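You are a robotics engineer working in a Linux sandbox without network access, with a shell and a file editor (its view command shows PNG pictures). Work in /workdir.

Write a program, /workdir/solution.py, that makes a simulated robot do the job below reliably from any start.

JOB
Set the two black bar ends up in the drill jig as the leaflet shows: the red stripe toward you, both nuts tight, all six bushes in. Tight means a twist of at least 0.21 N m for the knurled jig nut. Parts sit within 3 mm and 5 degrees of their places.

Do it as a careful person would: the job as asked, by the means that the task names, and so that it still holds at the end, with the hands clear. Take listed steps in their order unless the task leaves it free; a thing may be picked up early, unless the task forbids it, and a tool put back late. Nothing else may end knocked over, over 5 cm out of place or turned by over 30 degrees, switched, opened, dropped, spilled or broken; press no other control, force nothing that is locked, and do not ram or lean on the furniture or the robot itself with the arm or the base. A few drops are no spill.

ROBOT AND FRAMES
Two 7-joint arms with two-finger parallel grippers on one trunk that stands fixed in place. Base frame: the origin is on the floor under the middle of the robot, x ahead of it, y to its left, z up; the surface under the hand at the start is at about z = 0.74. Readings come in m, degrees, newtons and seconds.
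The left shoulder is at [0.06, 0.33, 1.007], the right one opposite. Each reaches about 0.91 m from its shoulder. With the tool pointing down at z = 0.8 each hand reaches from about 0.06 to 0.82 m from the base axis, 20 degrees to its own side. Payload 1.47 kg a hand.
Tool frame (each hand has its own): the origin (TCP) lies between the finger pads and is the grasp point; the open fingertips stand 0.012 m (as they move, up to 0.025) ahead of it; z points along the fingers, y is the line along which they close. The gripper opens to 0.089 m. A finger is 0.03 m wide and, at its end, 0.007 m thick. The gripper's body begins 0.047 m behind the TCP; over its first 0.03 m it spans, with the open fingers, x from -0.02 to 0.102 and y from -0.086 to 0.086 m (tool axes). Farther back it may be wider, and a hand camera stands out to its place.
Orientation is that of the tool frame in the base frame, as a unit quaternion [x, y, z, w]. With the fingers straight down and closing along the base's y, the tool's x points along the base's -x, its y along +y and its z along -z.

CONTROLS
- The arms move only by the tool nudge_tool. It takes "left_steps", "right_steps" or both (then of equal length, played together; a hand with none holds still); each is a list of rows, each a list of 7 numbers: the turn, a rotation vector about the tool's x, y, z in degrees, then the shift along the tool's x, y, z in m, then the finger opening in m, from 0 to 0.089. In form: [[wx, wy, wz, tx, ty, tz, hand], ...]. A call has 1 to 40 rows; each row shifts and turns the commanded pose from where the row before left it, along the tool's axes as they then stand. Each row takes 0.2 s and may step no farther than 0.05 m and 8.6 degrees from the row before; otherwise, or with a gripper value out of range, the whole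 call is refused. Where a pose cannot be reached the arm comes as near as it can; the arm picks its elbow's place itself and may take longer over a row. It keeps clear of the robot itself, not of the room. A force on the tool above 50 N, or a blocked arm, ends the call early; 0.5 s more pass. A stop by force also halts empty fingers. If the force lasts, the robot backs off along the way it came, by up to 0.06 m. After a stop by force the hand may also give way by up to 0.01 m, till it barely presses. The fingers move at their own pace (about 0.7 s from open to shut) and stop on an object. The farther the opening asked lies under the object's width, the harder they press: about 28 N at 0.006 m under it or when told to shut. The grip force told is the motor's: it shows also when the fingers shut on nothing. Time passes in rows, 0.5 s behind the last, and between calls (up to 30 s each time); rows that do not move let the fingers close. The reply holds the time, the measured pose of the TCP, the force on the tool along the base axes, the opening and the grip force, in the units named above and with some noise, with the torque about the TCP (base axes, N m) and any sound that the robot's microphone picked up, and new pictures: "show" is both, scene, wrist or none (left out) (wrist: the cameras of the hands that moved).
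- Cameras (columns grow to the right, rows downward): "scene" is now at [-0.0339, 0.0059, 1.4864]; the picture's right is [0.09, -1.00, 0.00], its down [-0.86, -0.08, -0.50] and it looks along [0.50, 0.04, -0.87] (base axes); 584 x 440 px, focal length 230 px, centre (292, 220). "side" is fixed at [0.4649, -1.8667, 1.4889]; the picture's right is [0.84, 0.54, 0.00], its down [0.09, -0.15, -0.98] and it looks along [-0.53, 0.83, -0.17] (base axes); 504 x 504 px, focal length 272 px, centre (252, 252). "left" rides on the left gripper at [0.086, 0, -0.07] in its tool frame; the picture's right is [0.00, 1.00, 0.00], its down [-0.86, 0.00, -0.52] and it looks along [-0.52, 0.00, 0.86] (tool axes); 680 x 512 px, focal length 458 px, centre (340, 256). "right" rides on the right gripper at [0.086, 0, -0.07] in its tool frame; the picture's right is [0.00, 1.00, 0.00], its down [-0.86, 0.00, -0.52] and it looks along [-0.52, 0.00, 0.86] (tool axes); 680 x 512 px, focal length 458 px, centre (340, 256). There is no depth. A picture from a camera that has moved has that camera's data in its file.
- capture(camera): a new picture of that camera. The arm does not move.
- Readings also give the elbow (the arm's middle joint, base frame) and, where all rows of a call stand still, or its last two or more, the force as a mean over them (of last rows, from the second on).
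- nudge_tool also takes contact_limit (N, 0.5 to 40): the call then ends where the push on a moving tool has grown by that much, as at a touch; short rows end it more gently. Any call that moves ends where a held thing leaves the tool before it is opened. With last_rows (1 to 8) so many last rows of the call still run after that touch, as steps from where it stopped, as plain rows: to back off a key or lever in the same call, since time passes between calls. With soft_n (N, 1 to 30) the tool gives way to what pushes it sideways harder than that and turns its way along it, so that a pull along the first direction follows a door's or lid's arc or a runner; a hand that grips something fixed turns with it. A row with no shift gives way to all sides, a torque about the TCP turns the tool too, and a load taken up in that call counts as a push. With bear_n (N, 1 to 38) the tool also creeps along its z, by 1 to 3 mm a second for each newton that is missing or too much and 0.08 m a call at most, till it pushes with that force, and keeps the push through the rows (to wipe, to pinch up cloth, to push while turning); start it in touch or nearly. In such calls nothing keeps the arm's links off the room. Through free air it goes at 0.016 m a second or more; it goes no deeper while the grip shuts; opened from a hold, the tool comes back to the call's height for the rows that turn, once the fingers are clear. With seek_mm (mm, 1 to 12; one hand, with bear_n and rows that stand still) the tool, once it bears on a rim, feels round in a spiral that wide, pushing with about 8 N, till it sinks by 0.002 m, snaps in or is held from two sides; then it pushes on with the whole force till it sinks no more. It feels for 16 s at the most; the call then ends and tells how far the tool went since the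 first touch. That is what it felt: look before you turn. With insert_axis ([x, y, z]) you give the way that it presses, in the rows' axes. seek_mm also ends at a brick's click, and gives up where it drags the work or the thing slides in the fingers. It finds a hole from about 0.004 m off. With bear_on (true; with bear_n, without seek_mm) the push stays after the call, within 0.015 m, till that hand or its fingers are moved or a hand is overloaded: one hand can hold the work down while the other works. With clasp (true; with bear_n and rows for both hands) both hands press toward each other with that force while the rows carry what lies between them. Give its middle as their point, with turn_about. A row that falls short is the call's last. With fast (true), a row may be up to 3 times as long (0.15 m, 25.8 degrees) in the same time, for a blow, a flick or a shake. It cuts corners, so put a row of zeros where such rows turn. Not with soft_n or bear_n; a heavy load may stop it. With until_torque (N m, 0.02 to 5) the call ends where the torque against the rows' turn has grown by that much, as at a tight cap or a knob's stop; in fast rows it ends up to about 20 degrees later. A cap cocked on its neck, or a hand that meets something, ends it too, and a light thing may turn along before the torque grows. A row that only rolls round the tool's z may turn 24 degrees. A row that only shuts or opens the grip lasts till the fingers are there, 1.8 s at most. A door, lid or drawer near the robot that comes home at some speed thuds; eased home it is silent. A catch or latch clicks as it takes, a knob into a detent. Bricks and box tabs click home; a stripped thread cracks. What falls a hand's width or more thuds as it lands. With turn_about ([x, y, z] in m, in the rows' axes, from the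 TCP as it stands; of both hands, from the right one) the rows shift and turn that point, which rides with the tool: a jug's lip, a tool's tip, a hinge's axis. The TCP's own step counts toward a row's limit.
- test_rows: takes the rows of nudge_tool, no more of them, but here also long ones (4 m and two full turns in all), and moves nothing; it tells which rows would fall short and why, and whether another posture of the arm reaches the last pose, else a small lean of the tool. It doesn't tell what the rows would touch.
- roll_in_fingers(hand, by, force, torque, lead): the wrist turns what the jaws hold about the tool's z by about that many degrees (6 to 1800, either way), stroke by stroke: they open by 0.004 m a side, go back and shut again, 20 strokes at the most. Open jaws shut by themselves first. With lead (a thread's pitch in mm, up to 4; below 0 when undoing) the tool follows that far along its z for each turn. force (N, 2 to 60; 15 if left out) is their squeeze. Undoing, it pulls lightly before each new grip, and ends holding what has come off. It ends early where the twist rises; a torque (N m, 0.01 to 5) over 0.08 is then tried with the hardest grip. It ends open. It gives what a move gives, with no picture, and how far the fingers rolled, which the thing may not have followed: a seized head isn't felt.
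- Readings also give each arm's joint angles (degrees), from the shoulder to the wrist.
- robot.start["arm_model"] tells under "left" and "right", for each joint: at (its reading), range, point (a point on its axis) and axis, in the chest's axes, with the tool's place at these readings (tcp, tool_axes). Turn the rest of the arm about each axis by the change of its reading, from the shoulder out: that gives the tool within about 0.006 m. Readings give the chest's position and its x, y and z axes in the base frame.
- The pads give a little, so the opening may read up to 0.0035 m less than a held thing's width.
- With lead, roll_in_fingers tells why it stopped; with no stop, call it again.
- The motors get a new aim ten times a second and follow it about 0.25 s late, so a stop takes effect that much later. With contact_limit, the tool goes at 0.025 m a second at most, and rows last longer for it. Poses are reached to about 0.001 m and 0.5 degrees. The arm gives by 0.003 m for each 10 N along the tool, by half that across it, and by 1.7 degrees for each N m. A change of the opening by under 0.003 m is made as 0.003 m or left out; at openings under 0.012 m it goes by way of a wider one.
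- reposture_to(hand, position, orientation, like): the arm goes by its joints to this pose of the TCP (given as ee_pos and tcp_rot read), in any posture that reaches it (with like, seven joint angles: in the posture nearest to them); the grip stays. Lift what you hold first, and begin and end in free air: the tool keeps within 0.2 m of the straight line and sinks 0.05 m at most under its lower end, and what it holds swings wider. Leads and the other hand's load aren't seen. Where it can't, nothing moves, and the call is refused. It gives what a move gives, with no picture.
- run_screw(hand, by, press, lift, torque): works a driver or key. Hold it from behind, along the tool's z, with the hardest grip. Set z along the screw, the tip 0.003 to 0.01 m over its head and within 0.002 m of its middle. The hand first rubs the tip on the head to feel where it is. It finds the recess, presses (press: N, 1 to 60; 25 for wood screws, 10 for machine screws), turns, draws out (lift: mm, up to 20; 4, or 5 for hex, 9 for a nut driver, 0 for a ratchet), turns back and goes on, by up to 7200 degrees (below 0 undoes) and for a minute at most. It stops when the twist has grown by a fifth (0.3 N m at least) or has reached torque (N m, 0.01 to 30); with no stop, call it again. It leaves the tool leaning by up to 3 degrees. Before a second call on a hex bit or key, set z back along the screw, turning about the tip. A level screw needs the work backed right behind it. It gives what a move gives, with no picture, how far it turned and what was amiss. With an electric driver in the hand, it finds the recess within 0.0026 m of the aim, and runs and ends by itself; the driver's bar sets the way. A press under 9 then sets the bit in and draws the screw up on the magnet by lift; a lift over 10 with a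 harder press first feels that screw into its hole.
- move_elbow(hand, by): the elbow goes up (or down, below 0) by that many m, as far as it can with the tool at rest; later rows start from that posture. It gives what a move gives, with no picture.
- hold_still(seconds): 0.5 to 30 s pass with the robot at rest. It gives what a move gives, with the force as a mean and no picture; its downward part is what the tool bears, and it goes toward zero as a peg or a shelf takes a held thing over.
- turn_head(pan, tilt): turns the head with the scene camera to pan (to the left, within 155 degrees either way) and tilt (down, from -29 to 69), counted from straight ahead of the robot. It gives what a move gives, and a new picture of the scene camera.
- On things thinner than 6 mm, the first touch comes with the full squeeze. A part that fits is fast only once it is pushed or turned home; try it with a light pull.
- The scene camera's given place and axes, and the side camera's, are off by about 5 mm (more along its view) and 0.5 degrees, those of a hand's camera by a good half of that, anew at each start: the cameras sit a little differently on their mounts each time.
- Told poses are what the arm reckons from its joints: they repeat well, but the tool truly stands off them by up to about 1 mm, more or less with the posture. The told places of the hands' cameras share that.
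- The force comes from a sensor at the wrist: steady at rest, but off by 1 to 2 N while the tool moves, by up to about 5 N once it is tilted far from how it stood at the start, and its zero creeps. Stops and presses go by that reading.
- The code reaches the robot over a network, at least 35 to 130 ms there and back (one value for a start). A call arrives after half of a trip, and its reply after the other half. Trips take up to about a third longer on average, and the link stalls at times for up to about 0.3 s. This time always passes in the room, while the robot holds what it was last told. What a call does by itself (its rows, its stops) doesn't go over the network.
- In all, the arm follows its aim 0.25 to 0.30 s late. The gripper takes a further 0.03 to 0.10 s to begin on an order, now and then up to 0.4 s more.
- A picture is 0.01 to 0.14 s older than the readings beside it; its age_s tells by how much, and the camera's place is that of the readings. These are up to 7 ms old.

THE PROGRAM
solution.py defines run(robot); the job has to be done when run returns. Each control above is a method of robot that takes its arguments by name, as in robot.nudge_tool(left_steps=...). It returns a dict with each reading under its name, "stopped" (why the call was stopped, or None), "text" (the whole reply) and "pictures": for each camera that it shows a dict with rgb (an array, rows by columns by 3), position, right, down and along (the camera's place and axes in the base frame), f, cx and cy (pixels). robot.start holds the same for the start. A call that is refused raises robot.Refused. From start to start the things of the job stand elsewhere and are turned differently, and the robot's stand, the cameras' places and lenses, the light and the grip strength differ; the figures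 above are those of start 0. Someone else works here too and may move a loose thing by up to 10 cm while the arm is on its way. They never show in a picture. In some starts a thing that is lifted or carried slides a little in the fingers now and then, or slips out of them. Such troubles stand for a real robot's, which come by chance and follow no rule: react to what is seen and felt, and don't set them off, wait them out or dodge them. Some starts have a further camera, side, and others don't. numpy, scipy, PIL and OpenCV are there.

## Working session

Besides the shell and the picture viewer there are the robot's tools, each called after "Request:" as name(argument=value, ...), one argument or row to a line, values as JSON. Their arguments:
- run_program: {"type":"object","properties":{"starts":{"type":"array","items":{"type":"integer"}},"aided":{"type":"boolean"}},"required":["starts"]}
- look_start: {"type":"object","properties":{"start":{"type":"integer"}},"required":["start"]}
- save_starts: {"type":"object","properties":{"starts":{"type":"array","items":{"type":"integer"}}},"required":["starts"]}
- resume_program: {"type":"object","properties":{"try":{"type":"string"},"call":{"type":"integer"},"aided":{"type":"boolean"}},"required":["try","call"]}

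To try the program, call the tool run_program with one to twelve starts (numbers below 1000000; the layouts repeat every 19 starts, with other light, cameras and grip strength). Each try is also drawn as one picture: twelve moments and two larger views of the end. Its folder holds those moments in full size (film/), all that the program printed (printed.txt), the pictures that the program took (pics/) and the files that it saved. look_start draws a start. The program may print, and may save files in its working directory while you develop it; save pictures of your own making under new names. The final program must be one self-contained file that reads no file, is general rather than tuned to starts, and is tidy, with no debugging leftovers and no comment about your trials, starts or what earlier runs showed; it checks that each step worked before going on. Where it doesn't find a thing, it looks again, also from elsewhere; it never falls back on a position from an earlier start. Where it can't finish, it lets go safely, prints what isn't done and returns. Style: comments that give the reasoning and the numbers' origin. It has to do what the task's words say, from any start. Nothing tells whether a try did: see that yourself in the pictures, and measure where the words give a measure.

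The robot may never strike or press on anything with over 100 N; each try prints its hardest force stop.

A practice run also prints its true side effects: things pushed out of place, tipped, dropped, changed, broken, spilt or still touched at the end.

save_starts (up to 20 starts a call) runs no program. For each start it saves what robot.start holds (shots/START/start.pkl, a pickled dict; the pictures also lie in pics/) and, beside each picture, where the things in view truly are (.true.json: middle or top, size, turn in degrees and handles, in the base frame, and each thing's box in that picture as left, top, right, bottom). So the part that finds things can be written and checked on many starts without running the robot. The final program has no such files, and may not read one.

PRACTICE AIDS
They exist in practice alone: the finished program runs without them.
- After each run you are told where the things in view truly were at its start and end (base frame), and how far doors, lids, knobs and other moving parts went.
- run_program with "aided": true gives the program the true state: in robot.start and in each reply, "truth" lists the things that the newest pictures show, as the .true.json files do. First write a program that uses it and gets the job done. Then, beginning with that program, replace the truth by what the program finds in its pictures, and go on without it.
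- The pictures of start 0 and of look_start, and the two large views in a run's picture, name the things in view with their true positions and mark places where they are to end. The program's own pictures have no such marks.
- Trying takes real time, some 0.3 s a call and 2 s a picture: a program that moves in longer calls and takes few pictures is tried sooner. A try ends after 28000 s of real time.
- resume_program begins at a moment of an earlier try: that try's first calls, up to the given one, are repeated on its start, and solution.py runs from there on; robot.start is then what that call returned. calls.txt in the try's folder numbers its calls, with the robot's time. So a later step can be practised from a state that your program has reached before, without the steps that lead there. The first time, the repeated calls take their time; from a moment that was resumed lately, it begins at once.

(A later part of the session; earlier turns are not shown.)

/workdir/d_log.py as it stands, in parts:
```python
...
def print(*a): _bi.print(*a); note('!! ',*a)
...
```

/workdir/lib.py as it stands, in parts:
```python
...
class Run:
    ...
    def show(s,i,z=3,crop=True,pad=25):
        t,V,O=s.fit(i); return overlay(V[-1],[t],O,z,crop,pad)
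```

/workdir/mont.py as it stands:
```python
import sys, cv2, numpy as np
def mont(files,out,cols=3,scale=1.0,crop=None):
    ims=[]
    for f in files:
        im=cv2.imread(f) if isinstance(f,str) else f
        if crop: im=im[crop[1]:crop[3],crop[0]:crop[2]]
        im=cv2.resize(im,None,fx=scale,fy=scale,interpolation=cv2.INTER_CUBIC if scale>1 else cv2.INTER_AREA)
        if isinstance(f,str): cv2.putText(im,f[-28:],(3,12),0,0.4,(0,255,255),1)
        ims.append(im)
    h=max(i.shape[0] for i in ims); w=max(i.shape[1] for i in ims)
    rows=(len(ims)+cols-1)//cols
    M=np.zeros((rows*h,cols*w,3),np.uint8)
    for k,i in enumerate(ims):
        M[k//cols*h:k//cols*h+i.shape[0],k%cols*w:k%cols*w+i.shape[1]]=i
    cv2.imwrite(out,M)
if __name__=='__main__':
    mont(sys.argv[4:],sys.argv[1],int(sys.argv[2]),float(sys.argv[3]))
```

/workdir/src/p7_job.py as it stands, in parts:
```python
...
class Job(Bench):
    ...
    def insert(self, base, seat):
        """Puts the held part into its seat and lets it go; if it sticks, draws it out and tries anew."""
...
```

Request:
run_program(
  starts=[19,20,21,22,23,24,25,26,27,28,29,30],
)

```text
start 19: the program ran to its end; ended at 1196 s after 493 calls; force stops 0; side effects: none; picture: runs/014_start19/film.png
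truly, at the start (base frame, m): jig bridge plate middle [0.351, 0.14, 0.746], turned -101.0 degrees; jig spigot middle [0.245, 0.175, 0.77], turned -87.0 degrees; jig saddle middle [0.569, 0.058, 0.754], turned 132.0 degrees; black bar end middle [0.473, 0.349, 0.763], turned 163.0 degrees; jig sleeve middle [0.52, 0.27, 0.757], turned -100.0 degrees; jig spigot middle [0.26, -0.125, 0.77], turned -87.0 degrees; jig saddle middle [0.509, -0.048, 0.754], turned -167.0 degrees; black bar end middle [0.425, -0.118, 0.763], turned -3.0 degrees; jig sleeve middle [0.295, 0.277, 0.757], turned 162.0 degrees; thick washer middle [0.263, -0.18, 0.772], turned -87.0 degrees; knurled jig nut middle [0.334, 0.417, 0.748], turned -76.0 degrees; knurled jig nut middle [0.337, -0.191, 0.748], turned 20.0 degrees; jig leaflet middle [0.733, 0.137, 0.873], turned -95.0 degrees; jig parts block middle [0.253, 0.025, 0.757], turned -87.0 degrees; stripped bar end middle [0.486, -0.234, 0.761], turned -180.0 degrees; wooden spindle middle [0.34, -0.24, 0.776], turned -90.0 degrees
truly, at the end (base frame, m): jig bridge plate middle [0.472, 0.11, 0.801], turned -90.0 degrees; jig spigot middle [0.42, 0.145, 0.768], turned -121.0 degrees; jig saddle middle [0.472, 0.145, 0.766], turned 90.0 degrees; black bar end middle [0.476, 0.145, 0.794], turned 0.0 degrees; jig sleeve middle [0.472, 0.028, 0.777], turned -115.0 degrees; large drill bush middle [0.454, 0.144, 0.807], turned -135.0 degrees; middle drill bush middle [0.472, 0.144, 0.807], turned -45.0 degrees; small drill bush middle [0.49, 0.144, 0.807], turned -45.0 degrees; jig spigot middle [0.42, 0.075, 0.768], turned -45.0 degrees; jig saddle middle [0.472, 0.075, 0.766], turned -90.0 degrees; black bar end middle [0.476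, 0.075, 0.794], turned 0.0 degrees; thick washer middle [0.472, 0.028, 0.809], turned -75.0 degrees; large drill bush middle [0.454, 0.075, 0.807], turned -45.0 degrees; middle drill bush middle [0.472, 0.075, 0.807], turned -45.0 degrees; small drill bush middle [0.49, 0.075, 0.807], turned -45.0 degrees; knurled jig nut middle [0.472, 0.192, 0.82], turned -108.0 degrees
bridge plate: the place for the bridge plate doesn't look as it should
right nut: the nut isn't where it was

start 20: the program crashed; ended at 669 s after 327 calls; force stops 0; side effects: dj bridge is still touched; picture: runs/014_start20/film.png
truly, at the start (base frame, m): jig bridge plate middle [0.339, 0.088, 0.746], turned -87.0 degrees; jig spigot middle [0.266, 0.274, 0.77], turned -96.0 degrees; jig saddle middle [0.571, 0.064, 0.754], turned -120.0 degrees; black bar end middle [0.491, 0.427, 0.763], turned 20.0 degrees; jig sleeve middle [0.374, 0.349, 0.757], turned 151.0 degrees; thick washer middle [0.271, 0.329, 0.772], turned -96.0 degrees; large drill bush middle [0.253, 0.145, 0.762], turned -96.0 degrees; jig spigot middle [0.236, -0.025, 0.77], turned -96.0 degrees; jig saddle middle [0.331, -0.108, 0.754], turned 63.0 degrees; black bar end middle [0.478, -0.094, 0.763], turned 2.0 degrees; jig sleeve middle [0.458, -0.011, 0.757], turned -145.0 degrees; thick washer middle [0.231, -0.079, 0.772], turned -96.0 degrees; large drill bush middle [0.249, 0.105, 0.762], turned -96.0 degrees; middle drill bush middle [0.245, 0.065, 0.762], turned -96.0 degrees; knurled jig nut middle [0.365, 0.284, 0.748], turned -74.0 degrees; knurled jig nut middle [0.302, -0.189, 0.748], turned 82.0 degrees
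truly, at the end (base frame, m): jig bridge plate middle [0.473, 0.11, 0.847], turned -90.0 degrees; jig spigot middle [0.42, 0.145, 0.768], turned -166.0 degrees; jig saddle middle [0.472, 0.145, 0.766], turned -90.0 degrees; black bar end middle [0.476, 0.145, 0.794], turned 0.0 degrees; jig sleeve middle [0.472, 0.192, 0.777], turned -164.0 degrees; thick washer middle [0.271, 0.329, 0.772], turned -96.0 degrees; large drill bush middle [0.253, 0.145, 0.762], turned -96.0 degrees; middle drill bush middle [0.257, 0.184, 0.762], turned -96.0 degrees; small drill bush middle [0.261, 0.224, 0.762], turned -96.0 degrees; jig spigot middle [0.42, 0.075, 0.768], turned -60.0 degrees; jig saddle middle [0.472, 0.075, 0.766], turned 90.0 degrees; black bar end middle [0.476, 0.075, 0.794], turned 0.0 degrees; jig sleeve middle [0.472, 0.028, 0.777], turned -144.0 degrees; thick washer middle [0.231, -0.079, 0.772], turned -96.0 degrees; large drill bush middle [0.249, 0.105, 0.762], turned -96.0 degrees; middle drill bush middle [0.245, 0.065, 0.762], turned -96.0 degrees
bridge plate: the place for the bridge plate doesn't look as it should
bridge plate: the place for the bridge plate doesn't look as it should
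bridge plate: the bridge plate isn't where it was
bridge plate: the place for the bridge plate doesn't look as it should
bridge plate: the place for the bridge plate doesn't look as it should
Traceback (most recent call last):
  File "solution.py", line 1538, in run
    try: _run(robot)
         ~~~~^^^^^^^
  File "solution.py", line 1473, in run
    Job(robot).work()
    ~~~~~~~~~~~~~~~^^
  File "solution.py", line 1216, in work
    self.carry_out(step)
    ~~~~~~~~~~~~~~^^^^^^
  File "solution.py", line 1525, in g
    r=f(self,*a,**k)
  File "solution.py", line 1233, in carry_out
    raise Trouble(f"the {step} doesn't go in")
<run_path>.Trouble: the bridge plate doesn't go in

start 21: the program crashed; ended at 308 s after 134 calls; force stops 0; side effects: none; picture: runs/014_start21/film.png
truly, at the start (base frame, m): jig bridge plate middle [0.431, 0.17, 0.746], turned -103.0 degrees; jig saddle middle [0.441, 0.343, 0.754], turned 170.0 degrees; black bar end middle [0.607, 0.403, 0.763], turned 65.0 degrees; jig sleeve middle [0.684, 0.138, 0.757], turned -60.0 degrees; jig spigot middle [0.34, 0.063, 0.77], turned -89.0 degrees; jig saddle middle [0.607, 0.012, 0.754], turned -18.0 degrees; black bar end middle [0.541, -0.068, 0.763], turned 0.0 degrees; jig sleeve middle [0.382, -0.085, 0.757], turned -49.0 degrees; thick washer middle [0.34, 0.008, 0.772], turned -89.0 degrees; large drill bush middle [0.339, 0.193, 0.762], turned -89.0 degrees; middle drill bush middle [0.339, 0.153, 0.762], turned -89.0 degrees; small drill bush middle [0.339, 0.113, 0.762], turned -89.0 degrees; knurled jig nut middle [0.415, 0.413, 0.748], turned 170.0 degrees; knurled jig nut middle [0.442, 0.027, 0.748], turned -51.0 degrees; wooden spindle middle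 [0.44, -0.19, 0.776], turned -90.0 degrees; jig parts block middle [0.338, 0.213, 0.757], turned -89.0 degrees
truly, at the end (base frame, m): jig bridge plate middle [0.431, 0.17, 0.746], turned -103.0 degrees; jig spigot middle [0.52, 0.195, 0.768], turned -122.0 degrees; jig saddle middle [0.506, 0.343, 0.755], turned 150.0 degrees; black bar end middle [0.607, 0.403, 0.763], turned 65.0 degrees; jig sleeve middle [0.684, 0.138, 0.757], turned -60.0 degrees; jig spigot middle [0.52, 0.126, 0.768], turned -59.0 degrees; jig saddle middle [0.607, 0.012, 0.754], turned -18.0 degrees; black bar end middle [0.541, -0.068, 0.763], turned 0.0 degrees; jig sleeve middle [0.382, -0.085, 0.757], turned -49.0 degrees; thick washer middle [0.34, 0.008, 0.772], turned -89.0 degrees; middle drill bush middle [0.339, 0.153, 0.762], turned -89.0 degrees; small drill bush middle [0.339, 0.113, 0.762], turned -89.0 degrees; knurled jig nut middle [0.415, 0.413, 0.748], turned 170.0 degrees; knurled jig nut middle [0.442, 0.027, 0.748], turned -51.0 degrees; jig parts block middle [0.338, 0.213, 0.757], turned -89.0 degrees; jig leaflet middle [0.834, 0.206, 0.873], turned -88.0 degrees
left saddle: the saddle has left the fingers
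left saddle: the saddle isn't where it was
left saddle: the saddle isn't where it was
left saddle: the saddle isn't where it was
left saddle: the saddle isn't where it was
Traceback (most recent call last):
  File "solution.py", line 1538, in run
    try: _run(robot)
         ~~~~^^^^^^^
  File "solution.py", line 1473, in run
    Job(robot).work()
    ~~~~~~~~~~~~~~~^^
  File "solution.py", line 1216, in work
    self.carry_out(step)
    ~~~~~~~~~~~~~~^^^^^^
  File "solution.py", line 1525, in g
    r=f(self,*a,**k)
  File "solution.py", line 1233, in carry_out
    raise Trouble(f"the {step} doesn't go in")
<run_path>.Trouble: the left saddle doesn't go in

start 22: the program ran to its end; ended at 1081 s after 441 calls; force stops 0; side effects: none; picture: runs/014_start22/film.png
truly, at the start (base frame, m): jig bridge plate middle [0.392, 0.112, 0.746], turned -90.0 degrees; jig spigot middle [0.314, 0.248, 0.77], turned -89.0 degrees; jig saddle middle [0.507, 0.269, 0.754], turned -132.0 degrees; black bar end middle [0.429, 0.415, 0.763], turned -20.0 degrees; jig sleeve middle [0.535, -0.028, 0.757], turned 137.0 degrees; thick washer middle [0.313, 0.303, 0.772], turned -89.0 degrees; large drill bush middle [0.316, 0.118, 0.762], turned -89.0 degrees; jig spigot middle [0.319, -0.052, 0.77], turned -89.0 degrees; jig saddle middle [0.614, -0.008, 0.754], turned -163.0 degrees; black bar end middle [0.542, -0.124, 0.763], turned 37.0 degrees; jig sleeve middle [0.28, -0.148, 0.757], turned 0.0 degrees; thick washer middle [0.319, -0.107, 0.772], turned -89.0 degrees; large drill bush middle [0.316, 0.078, 0.762], turned -89.0 degrees; middle drill bush middle [0.317, 0.038, 0.762], turned -89.0 degrees; small drill bush middle [0.318, -0.002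, 0.762], turned -89.0 degrees; knurled jig nut middle [0.569, 0.257, 0.748], turned 63.0 degrees
truly, at the end (base frame, m): jig bridge plate middle [0.523, 0.11, 0.801], turned -90.0 degrees; jig spigot middle [0.47, 0.145, 0.768], turned -121.0 degrees; jig saddle middle [0.522, 0.145, 0.766], turned -90.0 degrees; black bar end middle [0.526, 0.145, 0.794], turned 0.0 degrees; thick washer middle [0.522, 0.192, 0.809], turned -105.0 degrees; large drill bush middle [0.505, 0.145, 0.807], turned -135.0 degrees; middle drill bush middle [0.523, 0.145, 0.807], turned -45.0 degrees; small drill bush middle [0.541, 0.145, 0.807], turned -135.0 degrees; jig spigot middle [0.47, 0.076, 0.768], turned -59.0 degrees; jig saddle middle [0.522, 0.075, 0.766], turned -90.0 degrees; black bar end middle [0.526, 0.075, 0.794], turned 0.0 degrees; jig sleeve middle [0.522, 0.028, 0.777], turned 44.0 degrees; thick washer middle [0.522, 0.028, 0.809], turned -60.0 degrees; large drill bush middle [0.505, 0.075, 0.807], turned -45.0 degrees; middle drill bush middle [0.523, 0.075, 0.807], turned -45.0 degrees; small drill bush middle [0.541, 0.075, 0.807], turned -45.0 degrees

start 23: the program crashed; ended at 747 s after 366 calls; force stops 0; side effects: dj bridge is still touched; picture: runs/014_start23/film.png
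truly, at the start (base frame, m): jig bridge plate middle [0.341, 0.104, 0.746], turned -94.0 degrees; jig spigot middle [0.264, 0.228, 0.77], turned -90.0 degrees; jig saddle middle [0.572, 0.175, 0.754], turned 58.0 degrees; black bar end middle [0.515, 0.37, 0.763], turned 13.0 degrees; jig sleeve middle [0.568, 0.12, 0.757], turned 14.0 degrees; thick washer middle [0.263, 0.283, 0.772], turned -90.0 degrees; large drill bush middle [0.265, 0.098, 0.762], turned -90.0 degrees; jig spigot middle [0.266, -0.072, 0.77], turned -90.0 degrees; jig saddle middle [0.567, 0.008, 0.754], turned -103.0 degrees; black bar end middle [0.402, -0.106, 0.763], turned -167.0 degrees; jig sleeve middle [0.445, -0.036, 0.757], turned 135.0 degrees; thick washer middle [0.266, -0.127, 0.772], turned -90.0 degrees; knurled jig nut middle [0.396, 0.415, 0.748], turned 85.0 degrees; knurled jig nut middle [0.319, -0.182, 0.748], turned -70.0 degrees; wooden spindle middle [0.34, -0.24, 0.776], turned -90.0 degrees; wooden spindle middle [0.34, -0.305, 0.776], turned -90.0 degrees
truly, at the end (base frame, m): jig bridge plate middle [0.473, 0.111, 0.846], turned -90.0 degrees; jig spigot middle [0.42, 0.146, 0.768], turned -121.0 degrees; jig saddle middle [0.472, 0.146, 0.766], turned 90.0 degrees; black bar end middle [0.475, 0.145, 0.794], turned 0.0 degrees; jig sleeve middle [0.472, 0.193, 0.777], turned -1.0 degrees; thick washer middle [0.263, 0.283, 0.772], turned -90.0 degrees; large drill bush middle [0.265, 0.098, 0.762], turned -90.0 degrees; middle drill bush middle [0.264, 0.138, 0.762], turned -90.0 degrees; small drill bush middle [0.264, 0.178, 0.762], turned -90.0 degrees; jig spigot middle [0.42, 0.075, 0.768], turned -60.0 degrees; jig saddle middle [0.472, 0.075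, 0.766], turned -90.0 degrees; black bar end middle [0.476, 0.075, 0.794], turned 0.0 degrees; jig sleeve middle [0.472, 0.028, 0.777], turned 150.0 degrees; thick washer middle [0.266, -0.127, 0.772], turned -89.0 degrees; large drill bush middle [0.265, 0.058, 0.762], turned -90.0 degrees; middle drill bush middle [0.265, 0.018, 0.762], turned -90.0 degrees
right bar end: the bar end isn't where it was
bridge plate: the place for the bridge plate doesn't look as it should
bridge plate: the place for the bridge plate doesn't look as it should
bridge plate: the place for the bridge plate doesn't look as it should
bridge plate: the place for the bridge plate doesn't look as it should
bridge plate: the place for the bridge plate doesn't look as it should
Traceback (most recent call last):
  File "solution.py", line 1538, in run
    try: _run(robot)
         ~~~~^^^^^^^
  File "solution.py", line 1473, in run
    Job(robot).work()
    ~~~~~~~~~~~~~~~^^
  File "solution.py", line 1216, in work
    self.carry_out(step)
    ~~~~~~~~~~~~~~^^^^^^
  File "solution.py", line 1525, in g
    r=f(self,*a,**k)
  File "solution.py", line 1233, in carry_out
    raise Trouble(f"the {step} doesn't go in")
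<run_path>.Trouble: the bridge plate doesn't go in

start 24: the program ran to its end; ended at 1128 s after 468 calls; force stops 0; side effects: none; picture: runs/014_start24/film.png
truly, at the start (base frame, m): jig bridge plate middle [0.341, 0.123, 0.746], turned -92.0 degrees; jig spigot middle [0.261, 0.19, 0.77], turned -93.0 degrees; jig saddle middle [0.327, -0.016, 0.754], turned -9.0 degrees; black bar end middle [0.376, 0.368, 0.763], turned -65.0 degrees; jig sleeve middle [0.472, 0.208, 0.757], turned 116.0 degrees; thick washer middle [0.264, 0.245, 0.772], turned -93.0 degrees; large drill bush middle [0.256, 0.06, 0.762], turned -93.0 degrees; middle drill bush middle [0.257, 0.1, 0.762], turned -93.0 degrees; small drill bush middle [0.259, 0.14, 0.762], turned -93.0 degrees; jig saddle middle [0.595, 0.02, 0.754], turned -57.0 degrees; black bar end middle [0.492, -0.163, 0.763], turned -142.0 degrees; large drill bush middle [0.254, 0.02, 0.762], turned -93.0 degrees; knurled jig nut middle [0.504, 0.294, 0.748], turned 97.0 degrees; knurled jig nut middle [0.341, -0.076, 0.748], turned 113.0 degrees; jig parts block middle [0.255, 0.04, 0.757], turned -93.0 degrees; wooden spindle middle [0.34, -0.29, 0.776], turned -90.0 degrees
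truly, at the end (base frame, m): jig bridge plate middle [0.472, 0.059, 0.801], turned -90.0 degrees; jig spigot middle [0.42, 0.095, 0.768], turned -105.0 degrees; jig saddle middle [0.472, 0.025, 0.766], turned 90.0 degrees; black bar end middle [0.476, 0.095, 0.794], turned 0.0 degrees; thick washer middle [0.472, 0.142, 0.809], turned -120.0 degrees; large drill bush middle [0.454, 0.095, 0.807], turned -134.0 degrees; middle drill bush middle [0.472, 0.094, 0.807], turned -45.0 degrees; small drill bush middle [0.49, 0.094, 0.807], turned -45.0 degrees; jig spigot middle [0.42, 0.025, 0.768], turned -91.0 degrees; jig saddle middle [0.472, 0.095, 0.766], turned -90.0 degrees; black bar end middle [0.476, 0.025, 0.794], turned 0.0 degrees; jig sleeve middle [0.472, -0.022, 0.777], turned 173.0 degrees; thick washer middle [0.472, -0.022, 0.809], turned -90.0 degrees; large drill bush middle [0.454, 0.024, 0.807], turned -45.0 degrees; middle drill bush middle [0.472, 0.024, 0.807], turned -45.0 degrees; small drill bush middle [0.49, 0.024, 0.807], turned -45.0 degrees
bridge plate: the bridge plate isn't where it was

start 25: the program ran to its end; ended at 1209 s after 476 calls; force stops 0; side effects: none; picture: runs/014_start25/film.png
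truly, at the start (base frame, m): jig bridge plate middle [0.445, 0.037, 0.746], turned -85.0 degrees; jig spigot middle [0.358, 0.181, 0.77], turned -91.0 degrees; jig saddle middle [0.472, 0.23, 0.754], turned 99.0 degrees; black bar end middle [0.497, 0.323, 0.763], turned -180.0 degrees; jig sleeve middle [0.521, 0.231, 0.757], turned 74.0 degrees; thick washer middle [0.359, 0.236, 0.772], turned -91.0 degrees; large drill bush middle [0.357, 0.051, 0.762], turned -91.0 degrees; middle drill bush middle [0.357, 0.091, 0.762], turned -91.0 degrees; small drill bush middle [0.358, 0.131, 0.762], turned -91.0 degrees; jig spigot middle [0.355, -0.119, 0.77], turned -91.0 degrees; jig saddle middle [0.672, 0.005, 0.754], turned 128.0 degrees; black bar end middle [0.521, -0.18, 0.763], turned -154.0 degrees; jig sleeve middle [0.334, -0.256, 0.757], turned -31.0 degrees; thick washer middle [0.354, -0.174, 0.772], turned -91.0 degrees; large drill bush middle [0.356, 0.011, 0.762], turned -91.0 degrees; middle drill bush middle [0.356, -0.029, 0.762], turned -91.0 degrees
truly, at the end (base frame, m): jig bridge plate middle [0.571, 0.061, 0.801], turned -90.0 degrees; jig spigot middle [0.52, 0.095, 0.768], turned -121.0 degrees; jig saddle middle [0.572, 0.095, 0.766], turned 90.0 degrees; black bar end middle [0.576, 0.095, 0.794], turned 0.0 degrees; thick washer middle [0.572, 0.142, 0.809], turned -90.0 degrees; large drill bush middle [0.553, 0.096, 0.807], turned -136.0 degrees; middle drill bush middle [0.571, 0.095, 0.807], turned -46.0 degrees; small drill bush middle [0.59, 0.095, 0.807], turned -135.0 degrees; jig spigot middle [0.52, 0.026, 0.768], turned -59.0 degrees; jig saddle middle [0.572, 0.025, 0.766], turned 90.0 degrees; black bar end middle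 [0.576, 0.025, 0.794], turned 0.0 degrees; jig sleeve middle [0.572, -0.021, 0.777], turned 29.0 degrees; thick washer middle [0.572, -0.022, 0.809], turned -73.0 degrees; large drill bush middle [0.554, 0.025, 0.807], turned -136.0 degrees; middle drill bush middle [0.572, 0.025, 0.807], turned -134.0 degrees; small drill bush middle [0.589, 0.025, 0.807], turned -135.0 degrees

start 26: the program ran to its end; ended at 1170 s after 483 calls; force stops 0; side effects: none; picture: runs/014_start26/film.png
truly, at the start (base frame, m): jig bridge plate middle [0.336, 0.1, 0.746], turned -94.0 degrees; jig saddle middle [0.287, 0.386, 0.754], turned 25.0 degrees; black bar end middle [0.467, 0.355, 0.763], turned -71.0 degrees; jig sleeve middle [0.591, 0.096, 0.757], turned -49.0 degrees; jig saddle middle [0.312, -0.209, 0.754], turned 87.0 degrees; black bar end middle [0.534, -0.186, 0.763], turned 6.0 degrees; jig sleeve middle [0.545, 0.244, 0.757], turned -163.0 degrees; knurled jig nut middle [0.347, 0.233, 0.748], turned 106.0 degrees; knurled jig nut middle [0.567, -0.044, 0.748], turned -175.0 degrees; stripped bar end middle [0.486, -0.284, 0.761], turned -180.0 degrees; wooden spindle middle [0.34, -0.29, 0.776], turned -90.0 degrees; stripped bar end middle [0.486, -0.35, 0.761], turned -180.0 degrees; wooden spindle middle [0.34, -0.355, 0.776], turned -90.0 degrees; jig parts block middle [0.244, 0.05, 0.757], turned -91.0 degrees; masking cap middle [0.265, -0.314, 0.748], turned -90.0 degrees; jig leaflet middle [0.756, 0.096, 0.873], turned -79.0 degrees
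truly, at the end (base frame, m): jig bridge plate middle [0.472, 0.06, 0.801], turned -90.0 degrees; jig spigot middle [0.42, 0.095, 0.768], turned -105.0 degrees; black bar end middle [0.476, 0.095, 0.794], turned 0.0 degrees; jig sleeve middle [0.472, -0.022, 0.777], turned -109.0 degrees; jig spigot middle [0.42, 0.025, 0.768], turned -91.0 degrees; jig saddle middle [0.472, 0.025, 0.766], turned 90.0 degrees; black bar end middle [0.475, 0.025, 0.794], turned 0.0 degrees; thick washer middle [0.472, -0.022, 0.809], turned -105.0 degrees; small drill bush middle [0.491, 0.025, 0.807], turned -135.0 degrees; knurled jig nut middle [0.472, -0.022, 0.82], turned -175.0 degrees; wooden spindle middle [0.34, -0.355, 0.776], turned -90.0 degrees; masking plug middle [0.265, -0.461, 0.758], turned -90.0 degrees; wooden spindle middle [0.34, -0.29, 0.776], turned -90.0 degrees; masking cap middle [0.265, -0.38, 0.748], turned -90.0 degrees; masking collar middle [0.34, -0.431, 0.744], turned -90.0 degrees; masking collar middle [0.34, -0.497, 0.744], turned -90.0 degrees
bridge plate: the place for the bridge plate doesn't look as it should

start 27: the program ran to its end; ended at 1186 s after 485 calls; force stops 0; side effects: none; picture: runs/014_start27/film.png
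truly, at the start (base frame, m): jig bridge plate middle [0.43, 0.196, 0.746], turned -97.0 degrees; jig spigot middle [0.355, 0.292, 0.77], turned -91.0 degrees; jig saddle middle [0.462, 0.367, 0.754], turned -132.0 degrees; black bar end middle [0.509, 0.485, 0.763], turned -143.0 degrees; jig sleeve middle [0.549, 0.389, 0.757], turned -42.0 degrees; thick washer middle [0.356, 0.347, 0.772], turned -91.0 degrees; large drill bush middle [0.352, 0.162, 0.762], turned -91.0 degrees; middle drill bush middle [0.353, 0.202, 0.762], turned -91.0 degrees; jig spigot middle [0.349, -0.008, 0.77], turned -91.0 degrees; jig saddle middle [0.655, 0.006, 0.754], turned -140.0 degrees; black bar end middle [0.54, -0.094, 0.763], turned -15.0 degrees; jig sleeve middle [0.415, -0.025, 0.757], turned -100.0 degrees; thick washer middle [0.348, -0.063, 0.772], turned -91.0 degrees; large drill bush middle [0.352, 0.122, 0.762], turned -91.0 degrees; middle drill bush middle [0.351, 0.082, 0.762], turned -91.0 degrees; small drill bush middle [0.35, 0.042, 0.762], turned -91.0 degrees
truly, at the end (base frame, m): jig bridge plate middle [0.572, 0.159, 0.801], turned -90.0 degrees; jig spigot middle [0.52, 0.195, 0.768], turned -123.0 degrees; jig saddle middle [0.572, 0.195, 0.766], turned -90.0 degrees; black bar end middle [0.576, 0.195, 0.794], turned 0.0 degrees; thick washer middle [0.572, 0.242, 0.809], turned -107.0 degrees; large drill bush middle [0.554, 0.194, 0.807], turned -135.0 degrees; middle drill bush middle [0.572, 0.194, 0.807], turned -45.0 degrees; small drill bush middle [0.59, 0.194, 0.807], turned -135.0 degrees; jig spigot middle [0.52, 0.125, 0.768], turned -57.0 degrees; jig saddle middle [0.572, 0.125, 0.766], turned -90.0 degrees; black bar end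 middle [0.576, 0.125, 0.794], turned 0.0 degrees; jig sleeve middle [0.572, 0.078, 0.777], turned -71.0 degrees; thick washer middle [0.572, 0.078, 0.809], turned -75.0 degrees; large drill bush middle [0.553, 0.124, 0.807], turned -45.0 degrees; middle drill bush middle [0.572, 0.125, 0.807], turned -45.0 degrees; small drill bush middle [0.59, 0.124, 0.807], turned -45.0 degrees
bridge plate: the place for the bridge plate doesn't look as it should
left washer: the fingers shut to 15.8 mm on the washer

start 28: the program ran to its end; ended at 1129 s after 451 calls; force stops 0; side effects: none; picture: runs/014_start28/film.png
truly, at the start (base frame, m): jig bridge plate middle [0.383, 0.096, 0.746], turned -94.0 degrees; jig spigot middle [0.292, 0.23, 0.77], turned -88.0 degrees; jig saddle middle [0.519, 0.307, 0.754], turned -19.0 degrees; black bar end middle [0.371, 0.309, 0.763], turned -102.0 degrees; jig sleeve middle [0.54, -0.016, 0.757], turned -177.0 degrees; thick washer middle [0.29, 0.285, 0.772], turned -88.0 degrees; large drill bush middle [0.296, 0.101, 0.762], turned -88.0 degrees; middle drill bush middle [0.295, 0.14, 0.762], turned -88.0 degrees; small drill bush middle [0.294, 0.18, 0.762], turned -88.0 degrees; jig spigot middle [0.303, -0.069, 0.77], turned -88.0 degrees; jig saddle middle [0.615, 0.104, 0.754], turned -30.0 degrees; black bar end middle [0.407, -0.107, 0.763], turned 123.0 degrees; jig sleeve middle [0.308, -0.198, 0.757], turned 151.0 degrees; thick washer middle [0.305, -0.124, 0.772], turned -88.0 degrees; large drill bush middle [0.298, 0.061, 0.762], turned -88.0 degrees; middle drill bush middle [0.299, 0.021, 0.762], turned -88.0 degrees
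truly, at the end (base frame, m): jig bridge plate middle [0.522, 0.11, 0.801], turned -90.0 degrees; jig spigot middle [0.47, 0.145, 0.768], turned -121.0 degrees; jig saddle middle [0.522, 0.145, 0.766], turned -90.0 degrees; black bar end middle [0.526, 0.145, 0.794], turned 0.0 degrees; thick washer middle [0.522, 0.193, 0.809], turned -91.0 degrees; large drill bush middle [0.504, 0.144, 0.807], turned -135.0 degrees; middle drill bush middle [0.522, 0.145, 0.807], turned -45.0 degrees; small drill bush middle [0.54, 0.145, 0.807], turned -45.0 degrees; jig spigot middle [0.47, 0.075, 0.768], turned -59.0 degrees; jig saddle middle [0.522, 0.075, 0.766], turned -90.0 degrees; black bar end middle [0.526, 0.075, 0.794], turned 0.0 degrees; jig sleeve middle [0.521, 0.028, 0.777], turned -178.0 degrees; thick washer middle [0.522, 0.029, 0.809], turned -60.0 degrees; large drill bush middle [0.504, 0.074, 0.807], turned -45.0 degrees; middle drill bush middle [0.522, 0.074, 0.807], turned -45.0 degrees; small drill bush middle [0.54, 0.075, 0.807], turned -45.0 degrees

start 29: the program crashed; ended at 743 s after 371 calls; force stops 0; side effects: dj bridge is still touched; picture: runs/014_start29/film.png
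truly, at the start (base frame, m): jig bridge plate middle [0.404, 0.43, 0.746], turned -98.0 degrees; jig spigot middle [0.343, 0.233, 0.77], turned -92.0 degrees; jig saddle middle [0.563, 0.296, 0.754], turned -119.0 degrees; black bar end middle [0.505, 0.43, 0.763], turned -73.0 degrees; jig sleeve middle [0.423, 0.255, 0.757], turned -44.0 degrees; thick washer middle [0.345, 0.288, 0.772], turned -92.0 degrees; large drill bush middle [0.339, 0.103, 0.762], turned -92.0 degrees; middle drill bush middle [0.34, 0.143, 0.762], turned -92.0 degrees; small drill bush middle [0.342, 0.183, 0.762], turned -92.0 degrees; jig spigot middle [0.334, -0.067, 0.77], turned -92.0 degrees; jig saddle middle [0.538, -0.025, 0.754], turned 66.0 degrees; black bar end middle [0.525, -0.12, 0.763], turned -23.0 degrees; jig sleeve middle [0.394, 0.134, 0.757], turned -73.0 degrees; thick washer middle [0.332, -0.121, 0.772], turned -92.0 degrees; large drill bush middle [0.338, 0.063, 0.762], turned -92.0 degrees; middle drill bush middle [0.337, 0.023, 0.762], turned -92.0 degrees
truly, at the end (base frame, m): jig bridge plate middle [0.522, 0.11, 0.846], turned -89.0 degrees; jig spigot middle [0.47, 0.145, 0.768], turned -121.0 degrees; jig saddle middle [0.522, 0.146, 0.766], turned -90.0 degrees; black bar end middle [0.526, 0.146, 0.794], turned 0.0 degrees; jig sleeve middle [0.522, 0.193, 0.777], turned 16.0 degrees; thick washer middle [0.344, 0.288, 0.772], turned -92.0 degrees; large drill bush middle [0.339, 0.103, 0.762], turned -92.0 degrees; middle drill bush middle [0.34, 0.143, 0.762], turned -92.0 degrees; small drill bush middle [0.341, 0.183, 0.762], turned -92.0 degrees; jig spigot middle [0.47, 0.076, 0.768], turned -58.0 degrees; jig saddle middle [0.522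, 0.075, 0.766], turned 90.0 degrees; black bar end middle [0.526, 0.075, 0.794], turned 0.0 degrees; jig sleeve middle [0.522, 0.028, 0.777], turned -87.0 degrees; thick washer middle [0.332, -0.121, 0.772], turned -92.0 degrees; large drill bush middle [0.338, 0.063, 0.762], turned -92.0 degrees; middle drill bush middle [0.336, 0.023, 0.762], turned -92.0 degrees
left saddle: the saddle isn't where it was
bridge plate: the place for the bridge plate doesn't look as it should
bridge plate: the place for the bridge plate doesn't look as it should
bridge plate: the place for the bridge plate doesn't look as it should
bridge plate: the place for the bridge plate doesn't look as it should
bridge plate: the place for the bridge plate doesn't look as it should
Traceback (most recent call last):
  File "solution.py", line 1538, in run
    try: _run(robot)
         ~~~~^^^^^^^
  File "solution.py", line 1473, in run
    Job(robot).work()
    ~~~~~~~~~~~~~~~^^
  File "solution.py", line 1216, in work
    self.carry_out(step)
    ~~~~~~~~~~~~~~^^^^^^
  File "solution.py", line 1525, in g
    r=f(self,*a,**k)
  File "solution.py", line 1233, in carry_out
    raise Trouble(f"the {step} doesn't go in")
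<run_path>.Trouble: the bridge plate doesn't go in

start 30: the program crashed; ended at 748 s after 375 calls; force stops 0; side effects: dj bridge is still touched; picture: runs/014_start30/film.png
truly, at the start (base frame, m): jig bridge plate middle [0.421, 0.103, 0.746], turned -93.0 degrees; jig spigot middle [0.336, 0.252, 0.77], turned -90.0 degrees; jig saddle middle [0.537, 0.214, 0.754], turned 46.0 degrees; black bar end middle [0.486, 0.318, 0.763], turned 164.0 degrees; jig sleeve middle [0.648, 0.199, 0.757], turned -133.0 degrees; thick washer middle [0.336, 0.307, 0.772], turned -90.0 degrees; large drill bush middle [0.337, 0.122, 0.762], turned -90.0 degrees; middle drill bush middle [0.337, 0.162, 0.762], turned -90.0 degrees; small drill bush middle [0.336, 0.202, 0.762], turned -90.0 degrees; jig spigot middle [0.338, -0.048, 0.77], turned -90.0 degrees; jig saddle middle [0.68, 0.089, 0.754], turned -119.0 degrees; black bar end middle [0.521, -0.222, 0.763], turned -177.0 degrees; jig sleeve middle [0.665, -0.018, 0.757], turned -149.0 degrees; thick washer middle [0.338, -0.103, 0.772], turned -90.0 degrees; large drill bush middle [0.337, 0.082, 0.762], turned -90.0 degrees; middle drill bush middle [0.337, 0.042, 0.762], turned -90.0 degrees
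truly, at the end (base frame, m): jig bridge plate middle [0.572, 0.06, 0.846], turned -90.0 degrees; jig spigot middle [0.52, 0.095, 0.768], turned -121.0 degrees; jig saddle middle [0.572, 0.095, 0.766], turned 90.0 degrees; black bar end middle [0.576, 0.095, 0.794], turned 0.0 degrees; jig sleeve middle [0.572, 0.143, 0.777], turned -104.0 degrees; middle drill bush middle [0.336, 0.162, 0.762], turned -90.0 degrees; small drill bush middle [0.336, 0.202, 0.762], turned -90.0 degrees; jig spigot middle [0.52, 0.025, 0.768], turned -58.0 degrees; jig saddle middle [0.572, 0.025, 0.766], turned -90.0 degrees; black bar end middle [0.575, 0.025, 0.794], turned 0.0 degrees; jig sleeve middle [0.572, -0.022, 0.777], turned -149.0 degrees; thick washer middle [0.338, -0.103, 0.772], turned -90.0 degrees; large drill bush middle [0.337, 0.082, 0.762], turned -90.0 degrees; middle drill bush middle [0.337, 0.042, 0.762], turned -90.0 degrees; small drill bush middle [0.337, 0.002, 0.762], turned -90.0 degrees; knurled jig nut middle [0.526, -0.094, 0.748], turned 112.0 degrees
right saddle: the saddle has left the fingers
bridge plate: the place for the bridge plate doesn't look as it should
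bridge plate: the place for the bridge plate doesn't look as it should
bridge plate: the place for the bridge plate doesn't look as it should
bridge plate: the place for the bridge plate doesn't look as it should
bridge plate: the place for the bridge plate doesn't look as it should
Traceback (most recent call last):
  File "solution.py", line 1538, in run
    try: _run(robot)
         ~~~~^^^^^^^
  File "solution.py", line 1473, in run
    Job(robot).work()
    ~~~~~~~~~~~~~~~^^
  File "solution.py", line 1216, in work
    self.carry_out(step)
    ~~~~~~~~~~~~~~^^^^^^
  File "solution.py", line 1525, in g
    r=f(self,*a,**k)
  File "solution.py", line 1233, in carry_out
    raise Trouble(f"the {step} doesn't go in")
<run_path>.Trouble: the bridge plate doesn't go in
```

```bash
cd /workdir && export OPENBLAS_NUM_THREADS=1 && for s in 19 20 22 23 24 25 26 27 28 29 30; do echo -n "$s: "; sed -n '/carry_out bridge/,/carry_out left washer/p' runs/014_start$s/log.txt | grep 'insert jig' | awk '{printf "%s %s | ",$1,$6}'; echo; done; cat > /tmp/b.py <<'EOF'
import sys; sys.path.insert(0,'/workdir')
from lib import *
ims=[]
for d in ('014_start20','014_start22'):
    R=Run(d); i=[i for i,f in enumerate(R.fits) if f['name']=='jig' and f['who']=='insert'][8]
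    ims.append(R.show(i,z=1,crop=False))
cv2.imwrite('/tmp/o.png',np.hstack(ims))
EOF
python3 /tmp/b.py; sed -n '/carry_out left saddle/,$p' runs/014_start21/log.txt | cut -c1-220 | head -44
```

```text
19: f136 0.29 | f158 0.56 | 
20: f143 0.38 | f162 0.38 | f202 0.45 | f220 0.40 | 
22: f160 0.51 | 
23: f185 0.38 | f209 0.48 | f229 0.36 | f268 0.33 | f307 0.33 | 
24: f162 0.57 | 
25: f161 0.65 | 
26: f140 0.39 | f159 0.58 | 
27: f143 0.36 | f161 0.58 | 
28: f156 0.51 | 
29: f193 0.39 | f212 0.39 | f231 0.34 | f250 0.38 | f269 0.34 | 
30: f189 0.33 | f227 0.33 | f246 0.37 | f265 0.34 | f303 0.36 | 
== carry_out left saddle
   state 60
== reach_for saddle[441.2 343.2 739.8]
   c61 l nudge2  t130 [520.2 125.8 909.9] F [ 0.   0.  -0.3] w36.9 q3 -0  
   c62 l repos  t133 [440.9 343.4 910.1] F [ 0.2 -0.1  0. ] w36.9 q3 -2  
   c63 l nudge1 {'show': 'wrist'} t134 [441.1 343.1 910. ] F [ 0.3 -0.3  0.1] w36.9 q3 -2  
  f41 reach_for saddle v[18] share 1.00 moved [-0.21  0.21  0.09  0.    0.   -0.37]
  f42 reach_for saddle v[18] share 1.00 moved [-0.   -0.01  0.02  0.    0.   -0.  ]
   c64 l nudge22 {'contact_limit': 6} t139 [441.1 343.  799.9] F [0.2 0.  0. ] w36.9 q3 -3  
   c65 l nudge1 {'show': 'wrist'} t140 [441.3 343.1 800.1] F [0.1 0.  0.2] w36.9 q3 -3  
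  f43 reach_for saddle v[18, 19] share 0.93 moved [-0.04  0.04 -0.14  0.    0.   -0.07]
  f44 reach_for saddle v[19] share 0.89 moved [-0.02  0.02 -0.04  0.    0.    0.  ]
   c66 l nudge1  t140 [441.3 343.1 800.1] F [0.1 0.  0. ] w36.9 q3 -3  
   c67 l nudge9 {'contact_limit': 6} t143 [440.9 343.  775.4] F [0.1 0.  0.1] w36.9 q3 -2  
   c68 l nudge2  t144 [440.9 342.9 775.6] F [0.1 0.  0.1] w30.0 q3 -2  
   c69 l nudge5  t146 [441.1 343.3 793.4] F [ 0.1  0.1 -0.5] w30.0 q3 -3  
   c70 l nudge5  t147 [440.3 343.3 910.6] F [ 0.3 -0.3 -0.5] w30.0 q3 -2  
== insert
   c71 l repos  t149 [511.9 277.2 917.2] F [-0.1 -2.4 -0.9] w23.1 q3 -0 STOP stopped (left hand): the held thing left the tool; the commanded pose is now the measured one {'heard': 'thud', 'stopped (left hand)': 'the hel
!!  left saddle: the saddle has left the fingers
== free_hand
   c72 l nudge2  t150 [511.  282.2 917.7] F [ 0.  -0.3 -0.1] w30.3 q3 -1  
   c73 l nudge2  t151 [511.  282.2 917.7] F [-0.1 -0.1 -0.1] w88.8 q3 -1  
   c74 l repos  t153 [ 469.8  402.5 1080.3] F [ 0.2  0.  -0.1] w88.8 q3 0  
   c75 l nudge1 {'show': 'wrist'} t154 [ 470.1  402.4 1080.2] F [0.2 0.1 0. ] w88.8 q3 0  
   c76 l repos  t157 [ 470.5   81.3 1080. ] F [ 0.2 -0.1  0. ] w88.8 q3 0  
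   c77 l nudge1 {'show': 'wrist'} t158 [ 469.9   79.8 1079.9] F [ 0.3  0.2 -0.1] w88.8 q3 1  
   c78 l repos  t163 [ 470.   -50.3 1079.9] F [ 0.2 -0.1 -0.2] w88.8 q3 -3  
   c79 l nudge1 {'show': 'wrist'} t164 [ 470.   -50.2 1079.8] F [ 0.4  0.  -0.2] w88.8 q3 -3  
   c80 l repos  t166 [ 470.4  198.6 1079.7] F [ 0.1 -0.1  0. ] w88.8 q3 1  
   c81 l nudge1 {'show': 'wrist'} t168 [ 470.3  199.6 1079.6] F [ 0.  -0.2  0.2] w88.8 q3 0  
== take_stock
  f45 find_block block v[20, 21, 22, 23] share 0.86 moved [ 0.07  0.    0.37  0.    0.   -0.48]
   stock [('bridge plate', [431, 169, 740]), ('bar end', [583, 352, 740]), ('bar end', [485, -68, 740]), ('sleeve', [381, -85, 740]), ('sleeve', [685, 137, 740]), ('saddle', [607, 11, 740]), ('saddle', [507, 344, 740]), 
== reach_for saddle[506.5 344.3 740.2]
   c82 l nudge2  t177 [ 469.9  200.5 1079.7] F [ 0.1 -0.3  0.2] w36.9 q3 0  
   c83 l repos  t180 [506.7 344.6 910.3] F [ 0.  -0.2  0.2] w36.9 q3 -15  
   c84 l nudge1 {'show': 'wrist'} t181 [506.7 344.5 910.3] F [ 0.  -0.2  0.1] w36.9 q3 -15  
  f71 reach_for saddle v[24] share 0.58 moved [-0.58  0.88  0.08  0.    0.   -0.75]
  f72 reach_for saddle v[24] share 0.57 moved [-0.01 -0.01  0.02 -0.    0.    0.  ]
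   c85 l nudge22 {'contact_limit': 6} t186 [506.4 344.6 799.6] F [ 0.1 -0.1  0. ] w36.9 q3 -13  
   c86 l nudge1 {'show': 'wrist'} t187 [506.5 344.6 799.9] F [ 0.  -0.3 -0.2] w36.9 q3 -13  
  f73 reach_for saddle v[24, 25] share 0.43 moved [ 0.02 -0.1   0.53  0.   -0.   -0.01]
  f74 reach_for saddle v[25] share 0.36 moved [ 0.04 -0.08  0.19  0.   -0.   -0.  ]
```

View /tmp/o.png

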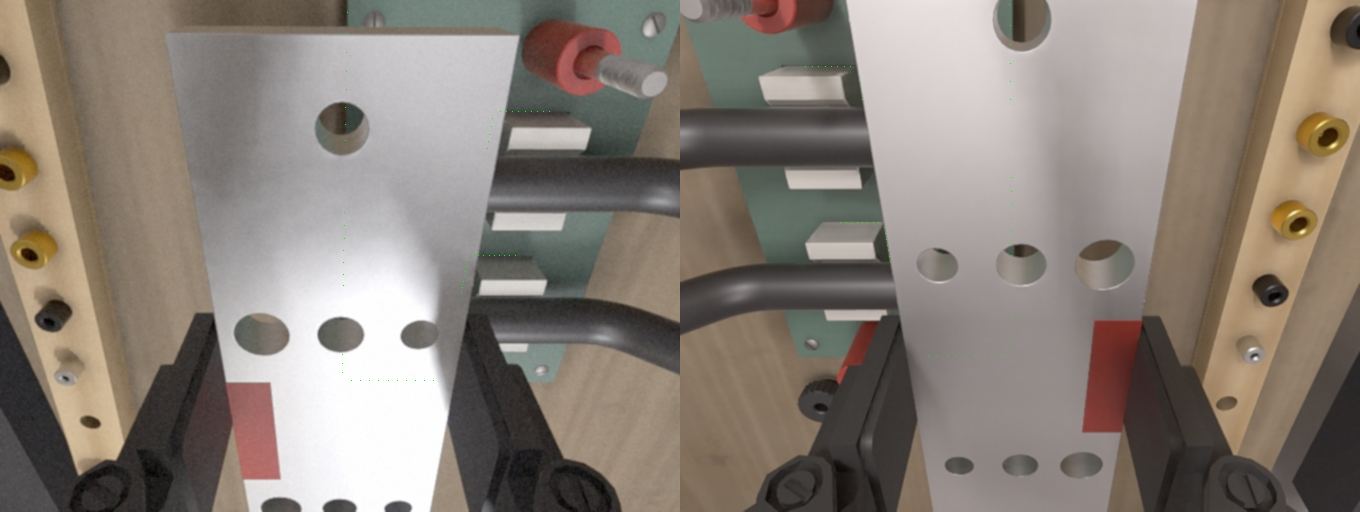

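```bash
cd /workdir && echo 30; grep -B8 -A1 '!!  right saddle' runs/014_start30/log.txt | cut -c1-200; grep -A1 'stock' runs/014_start30/log.txt | grep -v take_stock | head -3 | cut -c1-400; echo 27; grep -B14 '!!  left washer' runs/014_start27/log.txt | cut -c1-160; for s in 19 20 23 24 29; do echo $s; grep -B3 "!!.*isn't where" runs/014_start$s/log.txt | grep -E '^  f|!!' | cut -c1-120; done; echo; echo slides; cat runs/014_start*/log.txt | awk '/see_hold/{last=$0; next} last!=""{print last; last=""}' | python3 -c "
import sys,re
for l in sys.stdin:
    v=[float(x) for x in re.findall(r'-?\d+\.\d*',l.split('moved')[1])]
    if max(map(abs,v[:3]))>1.5 or max(map(abs,v[3:]))>2.5: print(l.strip()[:120])" | head
```

```text
30
   c86 l nudge1 {'show': 'wrist'} t172 [679.1  89.3 800.4] F [-0.1  0.3  0.2] w37.1 q3 -18  
  f59 reach_for saddle v[22, 23] share 0.89 moved [-0.07  0.19 -0.59  0.   -0.    0.12]
  f60 reach_for saddle v[23] share 0.84 moved [-0.03  0.03 -0.08  0.   -0.   -0.  ]
   c87 l nudge1  t172 [679.1  89.3 799.2] F [-0.1  0.3  0.1] w37.1 q3 -19  
   c88 l nudge9 {'contact_limit': 6} t175 [678.9  88.7 775.2] F [-0.2  0.1  0.1] w37.1 q3 -18  
   c89 l nudge2  t177 [678.9  88.7 775.4] F [0.  0.3 0.2] w30.1 q3 -18  
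   c90 l nudge5  t178 [679.   89.5 793.2] F [-0.1  0.2 -0.4] w30.1 q3 -18  
   c91 l nudge5  t180 [679.1  89.3 910.7] F [-0.2  0.3  0.4] w22.4 q3 -20 STOP stopped in row 5 (left hand): the held thing left the tool; the commanded pose is now the measured one {'heard': 'thud'}
!!  right saddle: the saddle has left the fingers
== free_hand
  f1 find_block block v[2, 3, 4, 5] share 0.46 moved [0.27 0.   0.05 0.   0.   0.08]
   stock [('bridge plate', [421, 103, 741]), ('bar end', [541, 301, 740]), ('bar end', [575, -220, 740]), ('sleeve', [664, -20, 740]), ('sleeve', [648, 197, 740]), ('saddle', [537, 212, 739]), ('saddle', [680, 86, 741]), ('nut', [524, -96, 740]), ('nut', [406, -158, 740])]
== carry_out left spigot
27
   state 248
== reach_for washer[355.2 345.  770.4]
   c249 l nudge2  t488 [570.4 160.6 911.5] F [ 0.2  0.4 -0.1] w29.7 q3 2  
   c250 l repos  t490 [354.6 345.4 909.9] F [0.3 0.4 0.2] w29.7 q3 0  
   c251 l nudge1 {'show': 'wrist'} t491 [355.  345.2 910. ] F [0.2 0.5 0.1] w29.7 q3 0  
  f163 reach_for washer v[56] share 0.83 moved [ 0.68 -1.33  0.06 -0.   -0.   -0.  ]
  f164 reach_for washer v[56] share 0.84 moved [ 0.    0.    0.02 -0.   -0.    0.  ]
   c252 l nudge21 {'contact_limit': 6} t496 [357.5 345.6 809.3] F [0.2 0.3 0.1] w29.7 q3 -0  
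   c253 l nudge1 {'show': 'wrist'} t497 [357.4 345.6 809.4] F [0.2 0.3 0.1] w29.7 q3 -0  
  f165 reach_for washer v[56, 57] share 0.83 moved [ 0.04 -0.04  0.51 -0.    0.    0.  ]
  f166 reach_for washer v[57] share 0.80 moved [ 0.14 -0.02  0.03 -0.    0.    0.  ]
   c254 l nudge1  t498 [357.4 346.6 809.3] F [ 0.2  0.3 -0.2] w29.7 q3 -1  
   c255 l nudge4 {'contact_limit': 6} t499 [356.9 346.6 797.6] F [0.1 0.4 0. ] w29.7 q3 -1  
   c256 l nudge2  t501 [357.6 346.4 800. ] F [0.  0.5 0. ] w15.8 q3 -1 STOP stopped in row 2 (left hand): the held thing left the tool; the commanded pose is no
!!  left washer: the fingers shut to 15.8 mm on the washer
19
  f207 reach_for nut v[72, 73] share 0.51 moved [-0.    0.02  0.04 -0.   -0.    0.  ]
  f208 reach_for nut v[73] share 0.22 moved [-0.    0.02  0.   -0.   -0.    0.  ]
!!  right nut: the nut isn't where it was
20
  f179 reach_for bridge plate v[60, 61] share 0.58 moved [ 0.01  0.02 -0.08 -0.   -0.   -0.01]
  f180 reach_for bridge plate v[61] share 0.21 moved [ 0.05  0.02 -0.04 -0.    0.   -0.  ]
!!  bridge plate: the bridge plate isn't where it was
23
  f91 reach_for bar end v[30, 31] share 0.50 moved [ 0.1  -0.07  0.18  0.    0.    0.07]
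  f92 reach_for bar end v[31] share 0.10 moved [ 0.08 -0.16 -0.03  0.    0.    0.  ]
!!  right bar end: the bar end isn't where it was
24
  f140 reach_for bridge plate v[46, 47] share 0.57 moved [-0.02  0.01  0.02 -0.   -0.   -0.02]
  f141 reach_for bridge plate v[47] share 0.15 moved [-0.3   0.12 -0.03 -0.   -0.   -0.  ]
!!  bridge plate: the bridge plate isn't where it was
29
  f51 reach_for saddle v[18, 19] share 0.48 moved [ 0.01 -0.03  0.06 -0.   -0.   -0.04]
  f52 reach_for saddle v[19] share 0.08 moved [ 0.05 -0.03  0.01 -0.    0.   -0.  ]
!!  left saddle: the saddle isn't where it was

slides
f80 see_hold bar end v[28] share 0.46 moved [ 0.11  0.04  0.66  0.01  4.17 -0.86]
f110 see_hold bar end v[32] share 0.45 moved [ 0.39  0.19 -0.13  0.45  3.9  -0.41]
f157 see_hold bridge plate v[53] share 0.80 moved [-0.24 -0.07  3.04 -0.22 -0.14 -0.16]
f87 see_hold bar end v[28] share 0.42 moved [-0.21  0.24  0.44  0.23  5.61 -0.33]
f117 see_hold bar end v[32] share 0.46 moved [-0.02 -0.39  0.13  0.06  5.6   0.24]
f201 see_hold bridge plate v[68] share 0.80 moved [ 0.05  0.12  2.86 -0.06  0.13 -0.03]
f31 see_hold spigot v[12] share 1.00 moved [-0.52  0.42  3.23  0.08 -0.71  0.01]
f77 see_hold bar end v[28] share 0.38 moved [ 0.18  0.18  0.4   0.28  5.12 -0.34]
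f107 see_hold bar end v[32] share 0.43 moved [-0.15 -0.07  0.33  0.1   3.55  0.79]
f229 see_hold nut v[61] share 0.45 moved [-0.22  0.11  2.66  0.3   6.21  0.11]
```

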